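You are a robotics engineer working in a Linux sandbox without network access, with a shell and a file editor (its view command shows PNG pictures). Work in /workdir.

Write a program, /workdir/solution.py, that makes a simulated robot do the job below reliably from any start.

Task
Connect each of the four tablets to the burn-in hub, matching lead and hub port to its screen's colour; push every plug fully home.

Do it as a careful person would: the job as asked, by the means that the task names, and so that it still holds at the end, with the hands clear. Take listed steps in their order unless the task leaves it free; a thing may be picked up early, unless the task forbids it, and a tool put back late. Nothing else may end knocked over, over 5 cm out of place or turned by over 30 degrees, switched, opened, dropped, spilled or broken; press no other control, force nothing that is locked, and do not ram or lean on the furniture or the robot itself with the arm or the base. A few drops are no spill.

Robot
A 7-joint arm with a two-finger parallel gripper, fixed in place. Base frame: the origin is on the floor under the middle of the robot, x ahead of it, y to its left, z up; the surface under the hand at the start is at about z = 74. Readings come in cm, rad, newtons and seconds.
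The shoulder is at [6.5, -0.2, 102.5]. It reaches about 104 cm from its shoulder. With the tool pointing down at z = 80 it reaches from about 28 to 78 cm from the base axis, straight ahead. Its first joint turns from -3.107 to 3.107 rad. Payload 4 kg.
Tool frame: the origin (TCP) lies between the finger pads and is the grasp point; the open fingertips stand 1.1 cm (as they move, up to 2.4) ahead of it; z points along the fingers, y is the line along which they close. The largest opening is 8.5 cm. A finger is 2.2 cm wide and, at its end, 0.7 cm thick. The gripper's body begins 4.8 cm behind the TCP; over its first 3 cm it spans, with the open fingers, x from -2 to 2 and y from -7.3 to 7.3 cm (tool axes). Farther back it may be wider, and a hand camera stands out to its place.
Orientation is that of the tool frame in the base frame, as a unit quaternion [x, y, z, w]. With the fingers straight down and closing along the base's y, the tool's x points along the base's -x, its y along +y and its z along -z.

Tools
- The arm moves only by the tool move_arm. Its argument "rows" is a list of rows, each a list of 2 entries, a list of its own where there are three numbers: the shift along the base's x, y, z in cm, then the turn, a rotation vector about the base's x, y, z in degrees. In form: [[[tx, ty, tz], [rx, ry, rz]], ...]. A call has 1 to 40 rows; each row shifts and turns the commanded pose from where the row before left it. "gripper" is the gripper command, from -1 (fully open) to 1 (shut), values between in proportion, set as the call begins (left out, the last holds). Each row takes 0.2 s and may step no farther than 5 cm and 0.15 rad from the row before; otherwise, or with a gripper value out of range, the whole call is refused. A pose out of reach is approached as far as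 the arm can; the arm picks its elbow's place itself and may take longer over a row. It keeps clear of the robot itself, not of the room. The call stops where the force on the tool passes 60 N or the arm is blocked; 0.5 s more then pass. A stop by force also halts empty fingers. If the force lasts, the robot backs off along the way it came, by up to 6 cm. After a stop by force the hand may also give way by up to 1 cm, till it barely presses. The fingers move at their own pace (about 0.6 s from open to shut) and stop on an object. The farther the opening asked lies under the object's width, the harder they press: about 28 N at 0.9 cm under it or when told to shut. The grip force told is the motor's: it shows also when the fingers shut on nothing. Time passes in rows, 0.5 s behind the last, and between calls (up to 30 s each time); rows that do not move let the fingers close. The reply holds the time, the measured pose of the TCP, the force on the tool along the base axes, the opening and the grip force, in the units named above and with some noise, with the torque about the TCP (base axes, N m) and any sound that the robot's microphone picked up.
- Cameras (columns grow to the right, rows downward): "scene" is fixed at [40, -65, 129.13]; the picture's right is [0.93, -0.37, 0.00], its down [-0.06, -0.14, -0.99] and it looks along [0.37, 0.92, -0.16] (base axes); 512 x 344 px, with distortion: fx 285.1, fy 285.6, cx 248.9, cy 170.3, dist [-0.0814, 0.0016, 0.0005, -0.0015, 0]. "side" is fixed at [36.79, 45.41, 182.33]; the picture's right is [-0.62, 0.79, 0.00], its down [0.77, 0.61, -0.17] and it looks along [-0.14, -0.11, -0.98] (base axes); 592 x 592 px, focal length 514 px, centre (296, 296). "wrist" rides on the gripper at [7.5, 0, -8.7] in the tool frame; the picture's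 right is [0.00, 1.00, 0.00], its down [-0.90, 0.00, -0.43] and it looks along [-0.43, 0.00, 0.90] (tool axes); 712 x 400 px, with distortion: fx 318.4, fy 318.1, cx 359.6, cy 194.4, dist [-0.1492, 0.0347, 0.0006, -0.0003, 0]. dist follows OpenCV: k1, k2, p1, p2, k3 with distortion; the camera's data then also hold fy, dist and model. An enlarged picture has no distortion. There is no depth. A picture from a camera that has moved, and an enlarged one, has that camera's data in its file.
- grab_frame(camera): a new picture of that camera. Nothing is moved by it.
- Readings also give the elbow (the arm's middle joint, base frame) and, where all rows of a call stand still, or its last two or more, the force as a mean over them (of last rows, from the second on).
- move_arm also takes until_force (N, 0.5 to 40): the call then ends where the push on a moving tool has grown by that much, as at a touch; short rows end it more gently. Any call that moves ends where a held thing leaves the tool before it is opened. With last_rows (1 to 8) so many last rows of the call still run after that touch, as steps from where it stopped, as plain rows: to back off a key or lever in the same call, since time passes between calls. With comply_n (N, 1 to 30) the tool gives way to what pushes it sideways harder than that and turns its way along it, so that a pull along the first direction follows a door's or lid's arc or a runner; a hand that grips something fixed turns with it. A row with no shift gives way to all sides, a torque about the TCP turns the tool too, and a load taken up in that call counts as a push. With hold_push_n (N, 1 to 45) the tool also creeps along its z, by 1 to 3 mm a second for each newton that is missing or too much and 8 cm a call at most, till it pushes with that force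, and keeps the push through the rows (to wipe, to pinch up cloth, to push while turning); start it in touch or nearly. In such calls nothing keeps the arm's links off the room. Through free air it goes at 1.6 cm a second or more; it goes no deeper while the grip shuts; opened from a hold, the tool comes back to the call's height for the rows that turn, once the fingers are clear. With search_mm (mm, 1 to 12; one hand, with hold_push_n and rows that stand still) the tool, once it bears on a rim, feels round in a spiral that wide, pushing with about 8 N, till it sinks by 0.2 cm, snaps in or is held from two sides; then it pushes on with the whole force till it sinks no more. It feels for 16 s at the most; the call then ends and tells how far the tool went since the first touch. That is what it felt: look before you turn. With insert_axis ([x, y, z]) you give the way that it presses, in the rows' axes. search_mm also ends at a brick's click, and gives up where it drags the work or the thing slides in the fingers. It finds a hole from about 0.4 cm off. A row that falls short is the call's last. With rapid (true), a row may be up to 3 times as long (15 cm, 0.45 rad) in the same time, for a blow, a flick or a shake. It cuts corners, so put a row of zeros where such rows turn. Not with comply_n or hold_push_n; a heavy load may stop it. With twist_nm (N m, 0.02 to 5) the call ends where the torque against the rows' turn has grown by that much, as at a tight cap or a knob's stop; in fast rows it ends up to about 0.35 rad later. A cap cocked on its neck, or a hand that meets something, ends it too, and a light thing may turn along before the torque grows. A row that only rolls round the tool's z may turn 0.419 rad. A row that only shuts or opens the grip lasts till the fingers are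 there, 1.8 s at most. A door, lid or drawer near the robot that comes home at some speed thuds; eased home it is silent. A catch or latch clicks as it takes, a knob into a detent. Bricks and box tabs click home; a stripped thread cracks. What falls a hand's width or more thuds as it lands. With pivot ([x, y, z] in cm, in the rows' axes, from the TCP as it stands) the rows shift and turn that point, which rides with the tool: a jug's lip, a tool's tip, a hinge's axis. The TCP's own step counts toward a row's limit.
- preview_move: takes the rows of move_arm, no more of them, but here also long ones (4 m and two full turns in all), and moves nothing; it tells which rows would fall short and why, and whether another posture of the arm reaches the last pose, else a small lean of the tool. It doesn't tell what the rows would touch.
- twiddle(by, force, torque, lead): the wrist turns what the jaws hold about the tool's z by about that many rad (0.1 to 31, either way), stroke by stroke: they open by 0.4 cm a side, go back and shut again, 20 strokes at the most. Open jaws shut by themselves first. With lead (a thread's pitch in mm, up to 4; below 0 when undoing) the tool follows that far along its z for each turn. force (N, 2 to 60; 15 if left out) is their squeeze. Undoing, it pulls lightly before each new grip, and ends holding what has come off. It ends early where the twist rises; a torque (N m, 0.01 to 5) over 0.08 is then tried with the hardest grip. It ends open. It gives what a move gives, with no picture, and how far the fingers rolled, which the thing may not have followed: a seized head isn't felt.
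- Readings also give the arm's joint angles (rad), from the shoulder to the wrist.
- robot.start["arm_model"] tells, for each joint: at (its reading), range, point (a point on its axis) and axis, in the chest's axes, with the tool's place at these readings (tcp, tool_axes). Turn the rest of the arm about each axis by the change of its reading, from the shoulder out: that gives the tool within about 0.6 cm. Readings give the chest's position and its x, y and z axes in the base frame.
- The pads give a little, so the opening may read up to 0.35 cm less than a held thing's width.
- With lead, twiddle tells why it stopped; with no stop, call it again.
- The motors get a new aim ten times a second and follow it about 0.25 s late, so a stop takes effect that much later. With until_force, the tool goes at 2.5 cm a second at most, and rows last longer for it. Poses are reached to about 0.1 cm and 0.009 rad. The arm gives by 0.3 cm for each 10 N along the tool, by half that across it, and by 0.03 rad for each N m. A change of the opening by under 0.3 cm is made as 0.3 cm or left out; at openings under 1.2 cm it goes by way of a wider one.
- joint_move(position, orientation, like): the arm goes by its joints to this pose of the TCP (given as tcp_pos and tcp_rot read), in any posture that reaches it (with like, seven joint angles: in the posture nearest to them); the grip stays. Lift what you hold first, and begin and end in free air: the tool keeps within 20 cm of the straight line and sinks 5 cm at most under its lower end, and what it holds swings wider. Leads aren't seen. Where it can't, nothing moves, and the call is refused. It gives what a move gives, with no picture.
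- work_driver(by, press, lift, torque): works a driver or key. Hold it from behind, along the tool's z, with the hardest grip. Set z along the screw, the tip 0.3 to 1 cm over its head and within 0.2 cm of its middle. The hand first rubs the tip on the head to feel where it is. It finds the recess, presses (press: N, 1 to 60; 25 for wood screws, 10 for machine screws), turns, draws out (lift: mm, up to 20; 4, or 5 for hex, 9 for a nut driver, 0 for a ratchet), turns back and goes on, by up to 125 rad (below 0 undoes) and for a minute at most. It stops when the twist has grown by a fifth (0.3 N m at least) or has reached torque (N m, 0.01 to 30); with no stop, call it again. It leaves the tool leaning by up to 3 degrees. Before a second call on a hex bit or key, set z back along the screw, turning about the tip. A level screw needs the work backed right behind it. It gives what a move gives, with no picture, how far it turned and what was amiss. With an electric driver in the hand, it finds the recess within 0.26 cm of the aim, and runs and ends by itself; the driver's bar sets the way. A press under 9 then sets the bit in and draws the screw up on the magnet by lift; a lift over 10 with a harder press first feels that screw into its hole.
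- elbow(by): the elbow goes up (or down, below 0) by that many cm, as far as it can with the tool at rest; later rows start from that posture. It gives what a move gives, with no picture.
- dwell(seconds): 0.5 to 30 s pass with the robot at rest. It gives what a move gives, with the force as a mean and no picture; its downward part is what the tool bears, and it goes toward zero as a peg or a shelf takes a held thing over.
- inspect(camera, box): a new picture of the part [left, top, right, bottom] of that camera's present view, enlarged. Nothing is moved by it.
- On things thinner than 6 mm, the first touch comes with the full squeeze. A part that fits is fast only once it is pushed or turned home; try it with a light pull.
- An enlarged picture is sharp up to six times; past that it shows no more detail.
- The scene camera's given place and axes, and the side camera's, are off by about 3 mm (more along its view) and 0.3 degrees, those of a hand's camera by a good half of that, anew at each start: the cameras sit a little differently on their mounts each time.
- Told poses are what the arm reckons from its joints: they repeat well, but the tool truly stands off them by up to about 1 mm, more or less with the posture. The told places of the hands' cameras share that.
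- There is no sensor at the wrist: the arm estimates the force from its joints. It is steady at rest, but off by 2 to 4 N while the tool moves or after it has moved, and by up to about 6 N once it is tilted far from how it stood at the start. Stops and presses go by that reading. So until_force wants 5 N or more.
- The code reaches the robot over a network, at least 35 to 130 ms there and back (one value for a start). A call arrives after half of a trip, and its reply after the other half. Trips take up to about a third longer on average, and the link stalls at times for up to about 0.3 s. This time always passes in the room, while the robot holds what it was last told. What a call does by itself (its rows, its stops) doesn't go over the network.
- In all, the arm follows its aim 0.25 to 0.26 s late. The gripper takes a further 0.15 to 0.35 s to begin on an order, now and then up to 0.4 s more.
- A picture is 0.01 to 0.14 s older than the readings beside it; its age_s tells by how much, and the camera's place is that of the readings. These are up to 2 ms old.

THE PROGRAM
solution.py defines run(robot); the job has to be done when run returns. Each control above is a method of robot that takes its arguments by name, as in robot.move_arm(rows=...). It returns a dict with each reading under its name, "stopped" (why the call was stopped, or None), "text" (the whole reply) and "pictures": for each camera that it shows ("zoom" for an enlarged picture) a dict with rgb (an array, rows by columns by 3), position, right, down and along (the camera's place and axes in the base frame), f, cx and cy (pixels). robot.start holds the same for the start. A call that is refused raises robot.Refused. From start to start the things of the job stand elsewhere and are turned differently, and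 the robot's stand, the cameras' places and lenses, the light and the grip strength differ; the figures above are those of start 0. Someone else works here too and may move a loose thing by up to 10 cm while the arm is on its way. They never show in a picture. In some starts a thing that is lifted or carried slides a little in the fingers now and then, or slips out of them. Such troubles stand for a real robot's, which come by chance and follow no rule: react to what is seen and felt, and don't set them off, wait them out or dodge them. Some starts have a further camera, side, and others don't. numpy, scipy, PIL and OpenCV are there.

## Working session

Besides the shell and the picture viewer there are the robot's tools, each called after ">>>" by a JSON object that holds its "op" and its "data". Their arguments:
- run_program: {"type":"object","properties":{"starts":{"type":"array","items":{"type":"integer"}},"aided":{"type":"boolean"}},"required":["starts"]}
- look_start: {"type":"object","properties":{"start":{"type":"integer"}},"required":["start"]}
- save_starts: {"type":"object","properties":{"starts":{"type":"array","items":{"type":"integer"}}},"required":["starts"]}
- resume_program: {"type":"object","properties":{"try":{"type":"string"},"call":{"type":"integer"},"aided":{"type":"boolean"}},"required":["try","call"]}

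Start 0 reads:
t: 0.0
tcp_pos: [25.63, 38.13, 102.37]
tcp_rot: [0.0, 1.0, -0.001, 0.0]
wrist_force: [0.0, 0.0, 0.0]
wrist_torque: [0.0, 0.0, 0.0]
finger_gap: 8.52
finger_force: 0.0
joint angles: [1.093, 0.311, 0.0, 1.557, 0.0, 1.274, 2.049]
elbow: [12.38, 11.18, 142.5]
chest position: [0.01, 0.01, 102.47]
chest axes: [[1.0, 0.0004, 0.0], [-0.0004, 1.0, 0.0], [0.0, 0.0, 1.0]]
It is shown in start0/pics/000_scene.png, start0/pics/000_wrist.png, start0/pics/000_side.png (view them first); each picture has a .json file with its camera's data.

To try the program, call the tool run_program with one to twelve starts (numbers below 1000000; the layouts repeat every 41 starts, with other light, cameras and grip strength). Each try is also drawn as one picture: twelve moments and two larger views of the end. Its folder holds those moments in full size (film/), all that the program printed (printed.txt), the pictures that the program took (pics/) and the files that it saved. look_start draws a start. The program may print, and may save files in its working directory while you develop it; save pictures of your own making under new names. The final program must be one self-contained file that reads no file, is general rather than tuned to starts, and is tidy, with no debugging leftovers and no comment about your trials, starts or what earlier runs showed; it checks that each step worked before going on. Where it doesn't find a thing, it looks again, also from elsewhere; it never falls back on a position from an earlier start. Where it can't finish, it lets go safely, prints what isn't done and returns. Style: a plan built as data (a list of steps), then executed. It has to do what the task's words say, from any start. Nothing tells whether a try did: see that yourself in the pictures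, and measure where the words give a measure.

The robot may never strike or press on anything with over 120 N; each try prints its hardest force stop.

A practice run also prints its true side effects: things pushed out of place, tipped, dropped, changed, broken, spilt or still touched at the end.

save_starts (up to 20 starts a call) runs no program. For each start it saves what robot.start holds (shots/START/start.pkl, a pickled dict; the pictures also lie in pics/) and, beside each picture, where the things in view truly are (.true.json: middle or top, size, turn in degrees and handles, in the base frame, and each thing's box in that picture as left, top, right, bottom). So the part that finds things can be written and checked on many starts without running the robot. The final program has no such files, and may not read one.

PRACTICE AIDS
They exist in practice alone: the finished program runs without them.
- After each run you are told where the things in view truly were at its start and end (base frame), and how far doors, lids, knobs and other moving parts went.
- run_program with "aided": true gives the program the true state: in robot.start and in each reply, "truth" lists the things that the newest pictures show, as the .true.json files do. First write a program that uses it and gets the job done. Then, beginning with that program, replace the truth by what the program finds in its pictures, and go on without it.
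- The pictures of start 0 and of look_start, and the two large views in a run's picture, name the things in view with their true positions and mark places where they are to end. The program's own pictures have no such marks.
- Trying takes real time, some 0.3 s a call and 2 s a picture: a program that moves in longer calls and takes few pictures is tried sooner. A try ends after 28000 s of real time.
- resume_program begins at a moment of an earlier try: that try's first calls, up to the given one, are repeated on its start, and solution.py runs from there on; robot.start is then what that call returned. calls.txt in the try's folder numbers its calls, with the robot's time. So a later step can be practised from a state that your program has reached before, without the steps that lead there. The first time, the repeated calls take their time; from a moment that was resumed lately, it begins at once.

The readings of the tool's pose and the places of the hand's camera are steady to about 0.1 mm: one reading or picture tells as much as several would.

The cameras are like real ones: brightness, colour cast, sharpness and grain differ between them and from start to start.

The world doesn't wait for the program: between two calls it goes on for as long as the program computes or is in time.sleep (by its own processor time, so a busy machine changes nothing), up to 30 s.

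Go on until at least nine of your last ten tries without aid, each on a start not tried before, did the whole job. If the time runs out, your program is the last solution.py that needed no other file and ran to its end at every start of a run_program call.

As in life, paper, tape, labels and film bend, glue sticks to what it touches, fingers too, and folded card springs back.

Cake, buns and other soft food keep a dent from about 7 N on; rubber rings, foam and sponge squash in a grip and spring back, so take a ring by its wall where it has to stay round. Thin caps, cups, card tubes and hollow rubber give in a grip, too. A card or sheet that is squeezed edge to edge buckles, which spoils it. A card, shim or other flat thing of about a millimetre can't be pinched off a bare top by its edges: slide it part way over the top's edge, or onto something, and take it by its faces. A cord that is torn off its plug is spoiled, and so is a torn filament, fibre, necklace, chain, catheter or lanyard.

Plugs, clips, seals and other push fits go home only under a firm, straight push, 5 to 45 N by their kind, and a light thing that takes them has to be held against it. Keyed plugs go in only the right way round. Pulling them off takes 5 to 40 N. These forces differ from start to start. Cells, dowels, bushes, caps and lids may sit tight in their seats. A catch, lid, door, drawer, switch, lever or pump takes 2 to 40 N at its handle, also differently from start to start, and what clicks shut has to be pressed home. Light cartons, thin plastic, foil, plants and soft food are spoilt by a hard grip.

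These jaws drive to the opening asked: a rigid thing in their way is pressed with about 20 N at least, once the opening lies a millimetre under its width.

```bash
cd /workdir; ls -laR . | head -50; cat start0/pics/*.json; nproc; python3 -V
```

```text
.:
total 16
drwxr-xr-x  4 agent agent 4096 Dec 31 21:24 .
drwxr-xr-x 22 root  root  4096 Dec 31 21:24 ..
drwxr-xr-x  2 agent agent 4096 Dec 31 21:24 pics
drwxr-xr-x  3 agent agent 4096 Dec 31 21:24 start0

./pics:
total 8
drwxr-xr-x 2 agent agent 4096 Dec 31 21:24 .
drwxr-xr-x 4 agent agent 4096 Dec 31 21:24 ..

./start0:
total 12
drwxr-xr-x 3 agent agent 4096 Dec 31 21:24 .
drwxr-xr-x 4 agent agent 4096 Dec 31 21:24 ..
drwxr-xr-x 2 agent agent 4096 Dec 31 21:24 pics

./start0/pics:
total 1116
drwxr-xr-x 2 agent agent   4096 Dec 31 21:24 .
drwxr-xr-x 3 agent agent   4096 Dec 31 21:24 ..
-rw-r--r-- 1 agent agent    274 Jan  1  1970 000_scene.json
-rw-r--r-- 1 agent agent 260094 Jan  1  1970 000_scene.png
-rw-r--r-- 1 agent agent    196 Jan  1  1970 000_side.json
-rw-r--r-- 1 agent agent 415069 Jan  1  1970 000_side.png
-rw-r--r-- 1 agent agent    272 Jan  1  1970 000_wrist.json
-rw-r--r-- 1 agent agent 439454 Jan  1  1970 000_wrist.png
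{"position": [40.0, -65.0, 129.13], "right": [0.9287, -0.3708, 0.0], "down": [-0.0577, -0.1446, -0.9878], "along": [0.3663, 0.9174, -0.1557], "f": 285.1, "cx": 248.9, "cy": 170.3, "fy": 285.6, "dist": [-0.0814, 0.0016, 0.0005, -0.0015, 0], "model": "radial", "age_s": 0.025}{"position": [36.79, 45.41, 182.33], "right": [-0.6179, 0.7863, 0.0], "down": [0.7744, 0.6085, -0.1731], "along": [-0.1361, -0.1069, -0.9849], "f": 513.7, "cx": 296.0, "cy": 296.0, "age_s": 0.024}{"position": [18.14, 38.09, 111.04], "right": [-0.0014, 1.0, 0.0005], "down": [0.9025, 0.0011, 0.4308], "along": [0.4308, 0.0012, -0.9025], "f": 318.4, "cx": 359.6, "cy": 194.4, "fy": 318.1, "dist": [-0.1492, 0.0347, 0.0006, -0.0003, 0], "model": "radial", "age_s": 0.018}2
Python 3.13.15
```

View /workdir/start0/pics/000_scene.png

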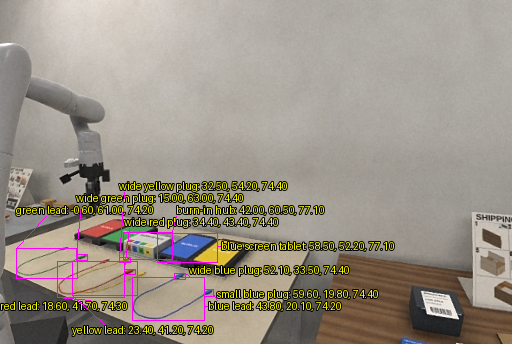

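View /workdir/start0/pics/000_wrist.png

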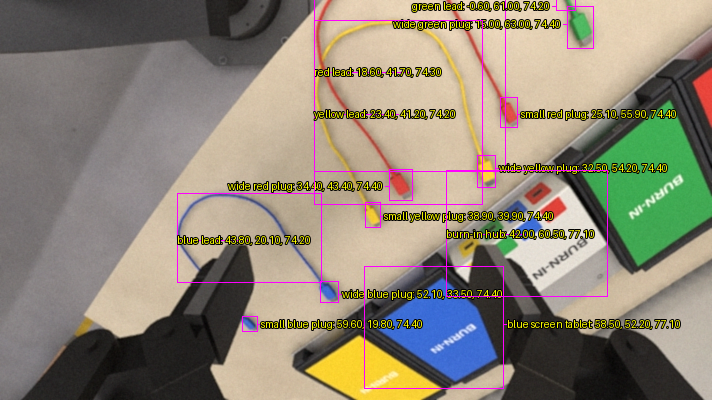

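View /workdir/start0/pics/000_side.png

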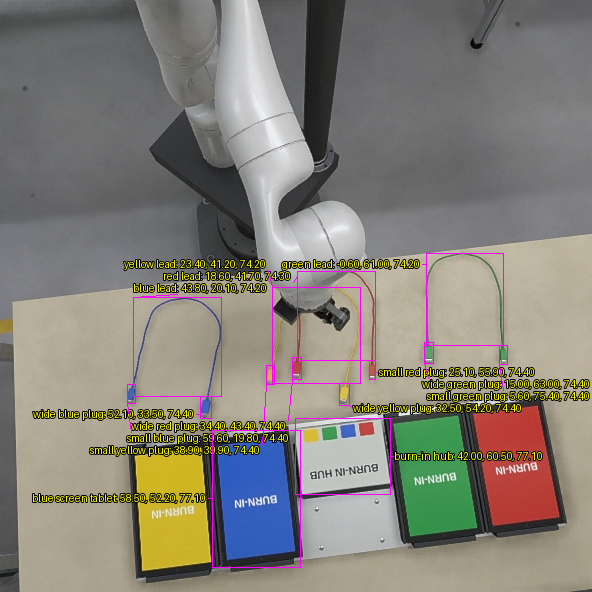

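>>> {"op": "save_starts", "data": {"starts": [0,1,2,3,4,5,6,7,8,9,10,11,12,13,14,15,16,17,18,19]}}

```text
shots/0: start.pkl, pics/000_scene.true.json, pics/000_wrist.true.json, pics/000_side.true.json
shots/1: start.pkl, pics/000_scene.true.json, pics/000_wrist.true.json, pics/000_side.true.json
shots/2: start.pkl, pics/000_scene.true.json, pics/000_wrist.true.json, pics/000_side.true.json
shots/3: start.pkl, pics/000_scene.true.json, pics/000_wrist.true.json, pics/000_side.true.json
shots/4: start.pkl, pics/000_scene.true.json, pics/000_wrist.true.json, pics/000_side.true.json
shots/5: start.pkl, pics/000_scene.true.json, pics/000_wrist.true.json, pics/000_side.true.json
shots/6: start.pkl, pics/000_scene.true.json, pics/000_wrist.true.json, pics/000_side.true.json
shots/7: start.pkl, pics/000_scene.true.json, pics/000_wrist.true.json, pics/000_side.true.json
shots/8: start.pkl, pics/000_scene.true.json, pics/000_wrist.true.json, pics/000_side.true.json
shots/9: start.pkl, pics/000_scene.true.json, pics/000_wrist.true.json, pics/000_side.true.json
shots/10: start.pkl, pics/000_scene.true.json, pics/000_wrist.true.json, pics/000_side.true.json
shots/11: start.pkl, pics/000_scene.true.json, pics/000_wrist.true.json, pics/000_side.true.json
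shots/12: start.pkl, pics/000_scene.true.json, pics/000_wrist.true.json, pics/000_side.true.json
shots/13: start.pkl, pics/000_scene.true.json, pics/000_wrist.true.json, pics/000_side.true.json
shots/14: start.pkl, pics/000_scene.true.json, pics/000_wrist.true.json, pics/000_side.true.json
shots/15: start.pkl, pics/000_scene.true.json, pics/000_wrist.true.json, pics/000_side.true.json
shots/16: start.pkl, pics/000_scene.true.json, pics/000_wrist.true.json, pics/000_side.true.json
shots/17: start.pkl, pics/000_scene.true.json, pics/000_wrist.true.json, pics/000_side.true.json
shots/18: start.pkl, pics/000_scene.true.json, pics/000_wrist.true.json, pics/000_side.true.json
shots/19: start.pkl, pics/000_scene.true.json, pics/000_wrist.true.json, pics/000_side.true.json
```

>>> {"op": "look_start", "data": {"start": 1}}

```text
t: 0.0
tcp_pos: [45.8, 29.29, 102.15]
tcp_rot: [0.0, 1.0, 0.001, 0.001]
wrist_force: [0.0, 0.0, 0.0]
wrist_torque: [0.0, 0.0, 0.0]
finger_gap: 8.51
finger_force: 0.0
joint angles: [0.485, 0.476, -0.239, 1.33, 0.112, 1.347, 2.419]
elbow: [23.22, 8.39, 139.91]
chest position: [-0.0, 0.0, 102.48]
chest axes: [[1.0, 0.0004, 0.0], [-0.0004, 1.0, 0.0], [0.0, 0.0, 1.0]]
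pictures: runs/002_start1/pics/000_scene.png, runs/002_start1/pics/000_wrist.png, runs/002_start1/pics/000_side.png
```

>>> {"op": "save_starts", "data": {"starts": [20,21,22,23,24,25,26,27,28,29,30,31,32,33,34,35,36,37,38,39]}}

```text
shots/20: start.pkl, pics/000_scene.true.json, pics/000_wrist.true.json, pics/000_side.true.json
shots/21: start.pkl, pics/000_scene.true.json, pics/000_wrist.true.json, pics/000_side.true.json
shots/22: start.pkl, pics/000_scene.true.json, pics/000_wrist.true.json, pics/000_side.true.json
shots/23: start.pkl, pics/000_scene.true.json, pics/000_wrist.true.json, pics/000_side.true.json
shots/24: start.pkl, pics/000_scene.true.json, pics/000_wrist.true.json, pics/000_side.true.json
shots/25: start.pkl, pics/000_scene.true.json, pics/000_wrist.true.json, pics/000_side.true.json
shots/26: start.pkl, pics/000_scene.true.json, pics/000_wrist.true.json, pics/000_side.true.json
shots/27: start.pkl, pics/000_scene.true.json, pics/000_wrist.true.json, pics/000_side.true.json
shots/28: start.pkl, pics/000_scene.true.json, pics/000_wrist.true.json, pics/000_side.true.json
shots/29: start.pkl, pics/000_scene.true.json, pics/000_wrist.true.json, pics/000_side.true.json
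shots/30: start.pkl, pics/000_scene.true.json, pics/000_wrist.true.json, pics/000_side.true.json
shots/31: start.pkl, pics/000_scene.true.json, pics/000_wrist.true.json, pics/000_side.true.json
shots/32: start.pkl, pics/000_scene.true.json, pics/000_wrist.true.json, pics/000_side.true.json
shots/33: start.pkl, pics/000_scene.true.json, pics/000_wrist.true.json, pics/000_side.true.json
shots/34: start.pkl, pics/000_scene.true.json, pics/000_wrist.true.json, pics/000_side.true.json
shots/35: start.pkl, pics/000_scene.true.json, pics/000_wrist.true.json, pics/000_side.true.json
shots/36: start.pkl, pics/000_scene.true.json, pics/000_wrist.true.json, pics/000_side.true.json
shots/37: start.pkl, pics/000_scene.true.json, pics/000_wrist.true.json, pics/000_side.true.json
shots/38: start.pkl, pics/000_scene.true.json, pics/000_wrist.true.json, pics/000_side.true.json
shots/39: start.pkl, pics/000_scene.true.json, pics/000_wrist.true.json, pics/000_side.true.json
```

```bash
cd /workdir; ls shots/0 shots/0/pics; cat shots/0/pics/000_side.true.json; python3 -c "
import pickle
d=pickle.load(open('shots/0/start.pkl','rb'))
for k,v in d.items():
    if k=='pictures':
        for c,p in v.items(): print(c,{a:(b if a!='rgb' else b.shape) for a,b in p.items()})
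    else: print(k,v)
"
```

```text
shots/0:
pics
start.pkl

shots/0/pics:
000_scene.json
000_scene.png
000_scene.true.json
000_side.json
000_side.png
000_side.true.json
000_wrist.json
000_wrist.png
000_wrist.true.json
{"time_s": 0.0, "things": [{"name": "red lead", "centre": [18.6, 41.7, 74.3], "corners": [[23.3, 54.6, 74.4], [10.5, 42.1, 74.2], [15.9, 33.7, 74.4], [32.3, 42.1, 74.4]], "top_z": 74.5, "box": [297, 271, 375, 360]}, {"name": "wide red plug", "centre": [34.4, 43.4, 74.4], "size": [1.6, 0.9, 3.5], "yaw": -58.0, "tilt": 90, "foot_top_z": [74.0, 74.9], "box": [292, 357, 301, 379]}, {"name": "small red plug", "centre": [25.1, 55.9, 74.4], "size": [1.2, 0.8, 3.0], "yaw": -55.0, "tilt": 90, "foot_top_z": [74.0, 74.7], "box": [369, 360, 375, 379]}, {"name": "green lead", "centre": [-0.6, 61.0, 74.2], "corners": [[3.9, 74.1, 74.4], [-8.8, 61.8, 74.2], [-2.3, 52.7, 74.2], [13.1, 61.5, 74.4]], "top_z": 74.4, "box": [426, 253, 503, 345]}, {"name": "wide green plug", "centre": [15.0, 63.0, 74.4], "size": [1.6, 0.9, 3.5], "yaw": -53.0, "tilt": 90, "foot_top_z": [74.0, 74.9], "box": [424, 342, 433, 363]}, {"name": "small green plug", "centre": [5.6, 75.4, 74.4], "size": [1.2, 0.8, 3.0], "yaw": -53.0, "tilt": 90, "foot_top_z": [74.0, 74.7], "box": [499, 345, 507, 364]}, {"name": "blue lead", "centre": [43.8, 20.1, 74.2], "corners": [[49.9, 32.4, 74.4], [36.0, 22.7, 74.2], [42.0, 12.0, 74.2], [57.7, 18.8, 74.4]], "top_z": 74.4, "box": [133, 297, 221, 396]}, {"name": "wide blue plug", "centre": [52.1, 33.5, 74.4], "size": [1.6, 0.9, 3.5], "yaw": -61.0, "tilt": 90, "foot_top_z": [74.0, 74.9], "box": [200, 396, 211, 418]}, {"name": "small blue plug", "centre": [59.6, 19.8, 74.4], "size": [1.2, 0.8, 3.0], "yaw": -61.0, "tilt": 90, "foot_top_z": [74.0, 74.7], "box": [127, 384,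 135, 403]}, {"name": "yellow lead", "centre": [23.4, 41.2, 74.2], "corners": [[30.3, 53.1, 74.4], [16.0, 44.9, 74.2], [19.8, 33.8, 74.2], [36.9, 39.0, 74.4]], "top_z": 74.4, "box": [272, 287, 360, 383]}, {"name": "wide yellow plug", "centre": [32.5, 54.2, 74.4], "size": [1.6, 0.9, 3.5], "yaw": -64.0, "tilt": 90, "foot_top_z": [74.0, 74.9], "box": [339, 383, 349, 405]}, {"name": "small yellow plug", "centre": [38.9, 39.9, 74.4], "size": [1.2, 0.8, 3.0], "yaw": -64.0, "tilt": 90, "foot_top_z": [74.0, 74.7], "box": [266, 365, 274, 384]}, {"name": "burn-in hub", "centre": [42.0, 60.5, 77.1], "size": [17.0, 12.0, 5.0], "yaw": -45.0, "tilt": 0, "foot_top_z": [74.6, 79.6], "box": [295, 418, 390, 494]}, {"name": "blue screen tablet", "centre": [58.5, 52.2, 77.1], "size": [14.6, 23.6, 1.0], "yaw": -45.0, "tilt": 0, "foot_top_z": [76.6, 77.6], "box": [212, 430, 300, 567]}]}stopped None
text t: 0.0
tcp_pos: [25.63, 38.13, 102.37]
tcp_rot: [0.0, 1.0, -0.001, 0.0]
wrist_force: [0.0, 0.0, 0.0]
wrist_torque: [0.0, 0.0, 0.0]
finger_gap: 8.52
finger_force: 0.0
joint angles: [1.093, 0.311, 0.0, 1.557, 0.0, 1.274, 2.049]
elbow: [12.38, 11.18, 142.5]
chest position: [0.01, 0.01, 102.47]
chest axes: [[1.0, 0.0004, 0.0], [-0.0004, 1.0, 0.0], [0.0, 0.0, 1.0]]
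t 0.0
tcp_pos [25.63, 38.13, 102.37]
tcp_rot [0.0, 1.0, -0.001, 0.0]
wrist_force [0.0, 0.0, 0.0]
wrist_torque [0.0, 0.0, 0.0]
finger_gap 8.52
finger_force 0.0
joint angles [1.093, 0.311, 0.0, 1.557, 0.0, 1.274, 2.049]
elbow [12.38, 11.18, 142.5]
chest position [0.01, 0.01, 102.47]
chest axes [[1.0, 0.0004, 0.0], [-0.0004, 1.0, 0.0], [0.0, 0.0, 1.0]]
scene {'position': array([ 40.  , -65.  , 129.13]), 'right': array([ 0.9287, -0.3708,  0.    ]), 'down': array([-0.0577, -0.1446, -0.9878]), 'along': array([ 0.3663,  0.9174, -0.1557]), 'f': 285.1, 'cx': 248.9, 'cy': 170.3, 'fy': 285.6, 'dist': array([-0.0814,  0.0016,  0.0005, -0.0015,  0.    ]), 'model': 'radial', 'age_s': 0.025, 'rgb': (344, 512, 3)}
wrist {'position': array([ 18.14,  38.09, 111.04]), 'right': array([-1.4e-03,  1.0e+00,  5.0e-04]), 'down': array([0.9025, 0.0011, 0.4308]), 'along': array([ 0.4308,  0.0012, -0.9025]), 'f': 318.4, 'cx': 359.6, 'cy': 194.4, 'fy': 318.1, 'dist': array([-0.1492,  0.0347,  0.0006, -0.0003,  0.    ]), 'model': 'radial', 'age_s': 0.018, 'rgb': (400, 712, 3)}
side {'position': array([ 36.79,  45.41, 182.33]), 'right': array([-0.6179,  0.7863,  0.    ]), 'down': array([ 0.7744,  0.6085, -0.1731]), 'along': array([-0.1361, -0.1069, -0.9849]), 'f': 513.7, 'cx': 296.0, 'cy': 296.0, 'age_s': 0.024, 'rgb': (592, 592, 3)}
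arm_model {'at': [1.09205, 0.31119, 0.0, 1.55736, 0.00017, 1.27426, 2.04954], 'range': [[-3.05433, 3.05433], [-2.19911, 2.19911], [-3.05433, 3.05433], [0.03491, 2.53073], [-3.05433, 3.05433], [-2.04204, 2.04204], [-3.05433, 3.05433]], 'point': [[6.0, 0.0, -12.84], [6.48, -0.25, 0.0], [10.01, 5.18, 20.03], [12.41, 11.19, 40.06], [21.03, 29.16, 33.94], [25.68, 38.16, 30.83], [25.65, 38.15, 14.09]], 'axis': [[0.0, 0.0, 1.0], [-0.8875, 0.4607, 0.0], [-0.1411, -0.2717, -0.952], [-0.8876, 0.4607, 0.0], [-0.4404, -0.8485, 0.2934], [-0.8876, 0.4607, -0.0002], [0.0004, 0.0011, 1.0]], 'slides': [False, False, False, False, False, False, False], 'tcp': [25.65, 38.13, -0.12], 'tool_axes': [[-1.0, 0.0, 0.0004], [-0.0001, 1.0, -0.0011], [-0.0004, -0.0011, -1.0]]}
```

>>> {"op": "save_starts", "data": {"starts": [40,41,42,43,44,45,46,47,48,49]}}

```text
shots/40: start.pkl, pics/000_scene.true.json, pics/000_wrist.true.json, pics/000_side.true.json
shots/41: start.pkl, pics/000_scene.true.json, pics/000_wrist.true.json, pics/000_side.true.json
shots/42: start.pkl, pics/000_scene.true.json, pics/000_wrist.true.json, pics/000_side.true.json
shots/43: start.pkl, pics/000_scene.true.json, pics/000_wrist.true.json, pics/000_side.true.json
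shots/44: start.pkl, pics/000_scene.true.json, pics/000_wrist.true.json, pics/000_side.true.json
shots/45: start.pkl, pics/000_scene.true.json, pics/000_wrist.true.json, pics/000_side.true.json
shots/46: start.pkl, pics/000_scene.true.json, pics/000_wrist.true.json, pics/000_side.true.json
shots/47: start.pkl, pics/000_scene.true.json, pics/000_wrist.true.json, pics/000_side.true.json
shots/48: start.pkl, pics/000_scene.true.json, pics/000_wrist.true.json, pics/000_side.true.json
shots/49: start.pkl, pics/000_scene.true.json, pics/000_wrist.true.json, pics/000_side.true.json
```

```bash
cd /workdir; mkdir -p tools tmp; cat > tools/sheet.py <<'E'
import sys,cv2,numpy as np,pickle
cam=sys.argv[1]; out=sys.argv[2]; W=int(sys.argv[3]); cols=int(sys.argv[4])
ims=[]
for s in sys.argv[5:]:
    d=pickle.load(open(f'shots/{s}/start.pkl','rb'))
    p=d['pictures'].get(cam)
    if p is None: im=np.zeros((100,100,3),np.uint8)
    else: im=p['rgb'][:,:,::-1].copy()
    H=int(W*(1 if cam=='side' else 0.6))
    im=cv2.resize(im,(W,H),interpolation=cv2.INTER_AREA)
    cv2.putText(im,s,(5,20),0,0.7,(255,0,255),2)
    ims.append(im)
while len(ims)%cols: ims.append(ims[0]*0)
cv2.imwrite(out,np.vstack([np.hstack(ims[i:i+cols]) for i in range(0,len(ims),cols)]))
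E
python3 tools/sheet.py side tmp/side1.png 400 4 $(seq 0 11); python3 tools/sheet.py wrist tmp/wrist1.png 500 3 $(seq 0 11);  python3 tools/sheet.py scene tmp/scene1.png 500 3 $(seq 0 11)
python3 - <<'E'
import pickle,json,glob,numpy as np
for s in range(40):
    d=pickle.load(open(f'shots/{s}/start.pkl','rb'))
    T={}
    for f in glob.glob(f'shots/{s}/pics/*.true.json'):
        for t in json.load(open(f))['things']: T[t['name']]=t
    h=T.get('burn-in hub')
    print(s,d['tcp_pos'],d['tcp_rot'],d['chest position'],list(d['pictures']),d['pictures']['wrist']['rgb'].shape,round(d['pictures']['wrist']['f']),h and (h['centre'],h['yaw'],h['size']),len(T))
E
```

```text
0 [25.63, 38.13, 102.37] [0.0, 1.0, -0.001, 0.0] [0.01, 0.01, 102.47] ['scene', 'wrist', 'side'] (400, 712, 3) 318 ([42.0, 60.5, 77.1], -45.0, [17.0, 12.0, 5.0]) 14
1 [45.8, 29.29, 102.15] [0.0, 1.0, 0.001, 0.001] [-0.0, 0.0, 102.48] ['scene', 'wrist', 'side'] (400, 712, 3) 318 ([59.7, 49.9, 77.1], -45.0, [17.0, 12.0, 5.0]) 14
2 [32.55, 32.51, 109.9] [0.0, 1.0, 0.0, 0.0] [-0.02, -0.01, 102.47] ['scene', 'wrist', 'side'] (400, 712, 3) 318 None 12
3 [5.99, 47.23, 103.93] [0.001, 1.0, -0.001, -0.001] [0.01, 0.01, 102.47] ['scene', 'wrist', 'side'] (400, 712, 3) 318 None 12
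4 [48.66, 24.18, 102.74] [0.0, 1.0, 0.0, 0.0] [-0.0, 0.0, 102.49] ['scene', 'wrist', 'side'] (400, 712, 3) 318 ([56.2, 53.4, 77.1], -45.0, [17.0, 12.0, 5.0]) 15
5 [13.24, 44.02, 105.95] [-0.001, 1.0, 0.0, 0.0] [0.0, -0.0, 102.49] ['scene', 'wrist', 'side'] (400, 712, 3) 318 None 12
6 [31.4, 34.68, 101.29] [0.0, 1.0, 0.0, 0.0] [-0.0, 0.01, 102.49] ['scene', 'wrist', 'side'] (400, 712, 3) 318 ([42.1, 53.4, 77.1], -45.0, [17.0, 12.0, 5.0]) 15
7 [20.34, 42.0, 105.59] [0.0, 1.0, 0.0, 0.0] [-0.02, -0.01, 102.47] ['scene', 'wrist', 'side'] (400, 712, 3) 318 ([45.6, 56.9, 77.1], -45.0, [17.0, 12.0, 5.0]) 13
8 [47.1, -7.72, 101.97] [0.0, 1.0, 0.0, 0.0] [0.01, 0.01, 102.49] ['scene', 'wrist', 'side'] (400, 712, 3) 318 ([62.5, 13.0, 77.1], -90.0, [17.0, 12.0, 5.0]) 15
9 [38.75, 24.68, 100.13] [0.0, 1.0, 0.0, -0.001] [-0.01, -0.01, 102.49] ['scene', 'wrist', 'side'] (400, 712, 3) 318 None 14
10 [39.46, 23.57, 110.47] [0.0, 1.0, 0.0, 0.0] [-0.0, -0.01, 102.49] ['scene', 'wrist', 'side'] (400, 712, 3) 318 None 12
11 [7.58, 36.85, 107.18] [0.0, 1.0, 0.0, 0.0] [-0.01, 0.02, 102.47] ['scene', 'wrist', 'side'] (400, 712, 3) 318 None 12
12 [42.4, 17.93, 106.97] [0.0, 1.0, 0.0, 0.002] [-0.02, -0.01, 102.48] ['scene', 'wrist', 'side'] (400, 712, 3) 318 ([45.6, 49.9, 77.1], -45.0, [17.0, 12.0, 5.0]) 15
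13 [45.15, 30.21, 106.4] [0.0, 1.0, 0.0, 0.0] [-0.0, 0.01, 102.48] ['scene', 'wrist', 'side'] (400, 712, 3) 318 ([67.5, 13.0, 77.1], -90.0, [17.0, 12.0, 5.0]) 15
14 [44.87, 9.99, 109.31] [0.0, 1.0, 0.0, 0.0] [0.01, 0.0, 102.47] ['scene', 'wrist', 'side'] (400, 712, 3) 318 None 12
15 [48.0, 25.47, 101.49] [0.0, 1.0, 0.0, 0.0] [-0.0, 0.0, 102.47] ['scene', 'wrist', 'side'] (400, 712, 3) 318 ([52.7, 49.9, 77.1], -45.0, [17.0, 12.0, 5.0]) 15
16 [23.0, 39.76, 103.93] [-0.001, 1.0, -0.001, 0.0] [0.01, 0.01, 102.49] ['scene', 'wrist', 'side'] (400, 712, 3) 318 ([42.1, 53.4, 77.1], -45.0, [17.0, 12.0, 5.0]) 15
17 [2.62, 37.53, 107.61] [-0.001, 1.0, 0.001, 0.0] [-0.01, -0.01, 102.49] ['scene', 'wrist', 'side'] (400, 712, 3) 318 None 12
18 [36.46, 28.02, 108.84] [0.0, 1.0, 0.0, 0.0] [-0.01, 0.0, 102.49] ['scene', 'wrist', 'side'] (400, 712, 3) 318 ([56.2, 46.3, 77.1], -45.0, [17.0, 12.0, 5.0]) 13
19 [52.42, 14.3, 100.43] [0.0, 1.0, 0.0, 0.0] [-0.0, 0.0, 102.47] ['scene', 'wrist', 'side'] (400, 712, 3) 318 None 14
20 [9.3, 36.47, 109.15] [0.0, 1.0, 0.0, 0.0] [-0.0, -0.02, 102.48] ['scene', 'wrist', 'side'] (400, 712, 3) 318 None 12
21 [50.76, -19.55, 101.03] [0.0, 1.0, -0.001, 0.001] [0.01, 0.01, 102.48] ['scene', 'wrist', 'side'] (400, 712, 3) 318 ([62.5, 3.0, 77.1], -90.0, [17.0, 12.0, 5.0]) 15
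22 [23.92, 39.27, 108.02] [0.0, 1.0, 0.0, 0.0] [0.02, -0.0, 102.48] ['scene', 'wrist', 'side'] (400, 712, 3) 318 None 12
23 [29.83, 35.0, 108.0] [-0.002, 1.0, 0.0, 0.001] [0.01, 0.01, 102.48] ['scene', 'wrist', 'side'] (400, 712, 3) 318 ([42.0, 60.5, 77.1], -45.0, [17.0, 12.0, 5.0]) 13
24 [9.54, 44.99, 102.06] [0.001, 1.0, -0.001, 0.0] [-0.0, -0.01, 102.5] ['scene', 'wrist', 'side'] (400, 712, 3) 318 None 12
25 [35.23, 35.03, 106.1] [0.0, 1.0, 0.0, 0.0] [-0.02, 0.01, 102.49] ['scene', 'wrist', 'side'] (400, 712, 3) 318 ([56.2, 46.3, 77.1], -45.0, [17.0, 12.0, 5.0]) 14
26 [22.01, 40.2, 104.26] [-0.001, 1.0, 0.0, 0.0] [-0.01, -0.0, 102.47] ['scene', 'wrist', 'side'] (400, 712, 3) 318 ([52.7, 42.8, 77.1], -45.0, [17.0, 12.0, 5.0]) 15
27 [18.86, 41.87, 106.07] [-0.001, 1.0, -0.001, 0.0] [-0.01, 0.0, 102.48] ['scene', 'wrist', 'side'] (400, 712, 3) 318 ([49.1, 53.4, 77.1], -45.0, [17.0, 12.0, 5.0]) 13
28 [40.6, 10.73, 111.07] [0.0, 1.0, 0.0, -0.001] [-0.01, 0.01, 102.48] ['scene', 'wrist', 'side'] (400, 712, 3) 318 None 12
29 [42.81, -0.5, 110.94] [-0.001, 1.0, 0.001, 0.002] [0.01, 0.01, 102.48] ['scene', 'wrist', 'side'] (400, 712, 3) 318 ([62.5, 8.0, 77.1], -90.0, [17.0, 12.0, 5.0]) 14
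30 [48.86, 9.03, 105.46] [-0.001, 1.0, 0.0, 0.0] [0.0, -0.01, 102.46] ['scene', 'wrist', 'side'] (400, 712, 3) 318 None 12
31 [43.5, 14.86, 109.38] [0.0, 1.0, 0.0, 0.0] [0.01, 0.0, 102.47] ['scene', 'wrist', 'side'] (400, 712, 3) 318 None 12
32 [-3.42, 37.43, 104.99] [-0.001, 1.0, 0.0, 0.0] [-0.01, -0.0, 102.48] ['scene', 'wrist', 'side'] (400, 712, 3) 318 None 12
33 [40.74, 13.42, 101.82] [0.0, 1.0, 0.001, -0.001] [-0.02, 0.01, 102.47] ['scene', 'wrist', 'side'] (400, 712, 3) 318 ([62.5, -2.0, 77.1], -90.0, [17.0, 12.0, 5.0]) 15
34 [51.84, 5.4, 104.06] [0.0, 1.0, 0.0, 0.0] [0.0, 0.0, 102.48] ['scene', 'wrist', 'side'] (400, 712, 3) 318 None 12
35 [30.63, 34.19, 108.26] [0.0, 1.0, 0.001, -0.001] [-0.01, -0.0, 102.48] ['scene', 'wrist', 'side'] (400, 712, 3) 318 ([42.0, 60.5, 77.1], -45.0, [17.0, 12.0, 5.0]) 13
36 [-4.46, 37.31, 104.75] [0.0, 1.0, 0.0, 0.0] [-0.0, -0.0, 102.48] ['scene', 'wrist', 'side'] (400, 712, 3) 318 None 12
37 [32.74, 32.25, 100.15] [0.0, 1.0, 0.0, 0.0] [0.0, 0.01, 102.49] ['scene', 'wrist', 'side'] (400, 712, 3) 318 ([62.5, 8.0, 77.1], -90.0, [17.0, 12.0, 5.0]) 15
38 [45.75, 4.89, 109.63] [0.001, 1.0, 0.0, 0.0] [-0.0, -0.0, 102.48] ['scene', 'wrist', 'side'] (400, 712, 3) 318 ([67.5, 13.0, 77.1], -90.0, [17.0, 12.0, 5.0]) 14
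39 [6.5, 45.54, 103.28] [-0.001, 1.0, 0.0, 0.0] [-0.01, -0.01, 102.47] ['scene', 'wrist', 'side'] (400, 712, 3) 318 None 12
```

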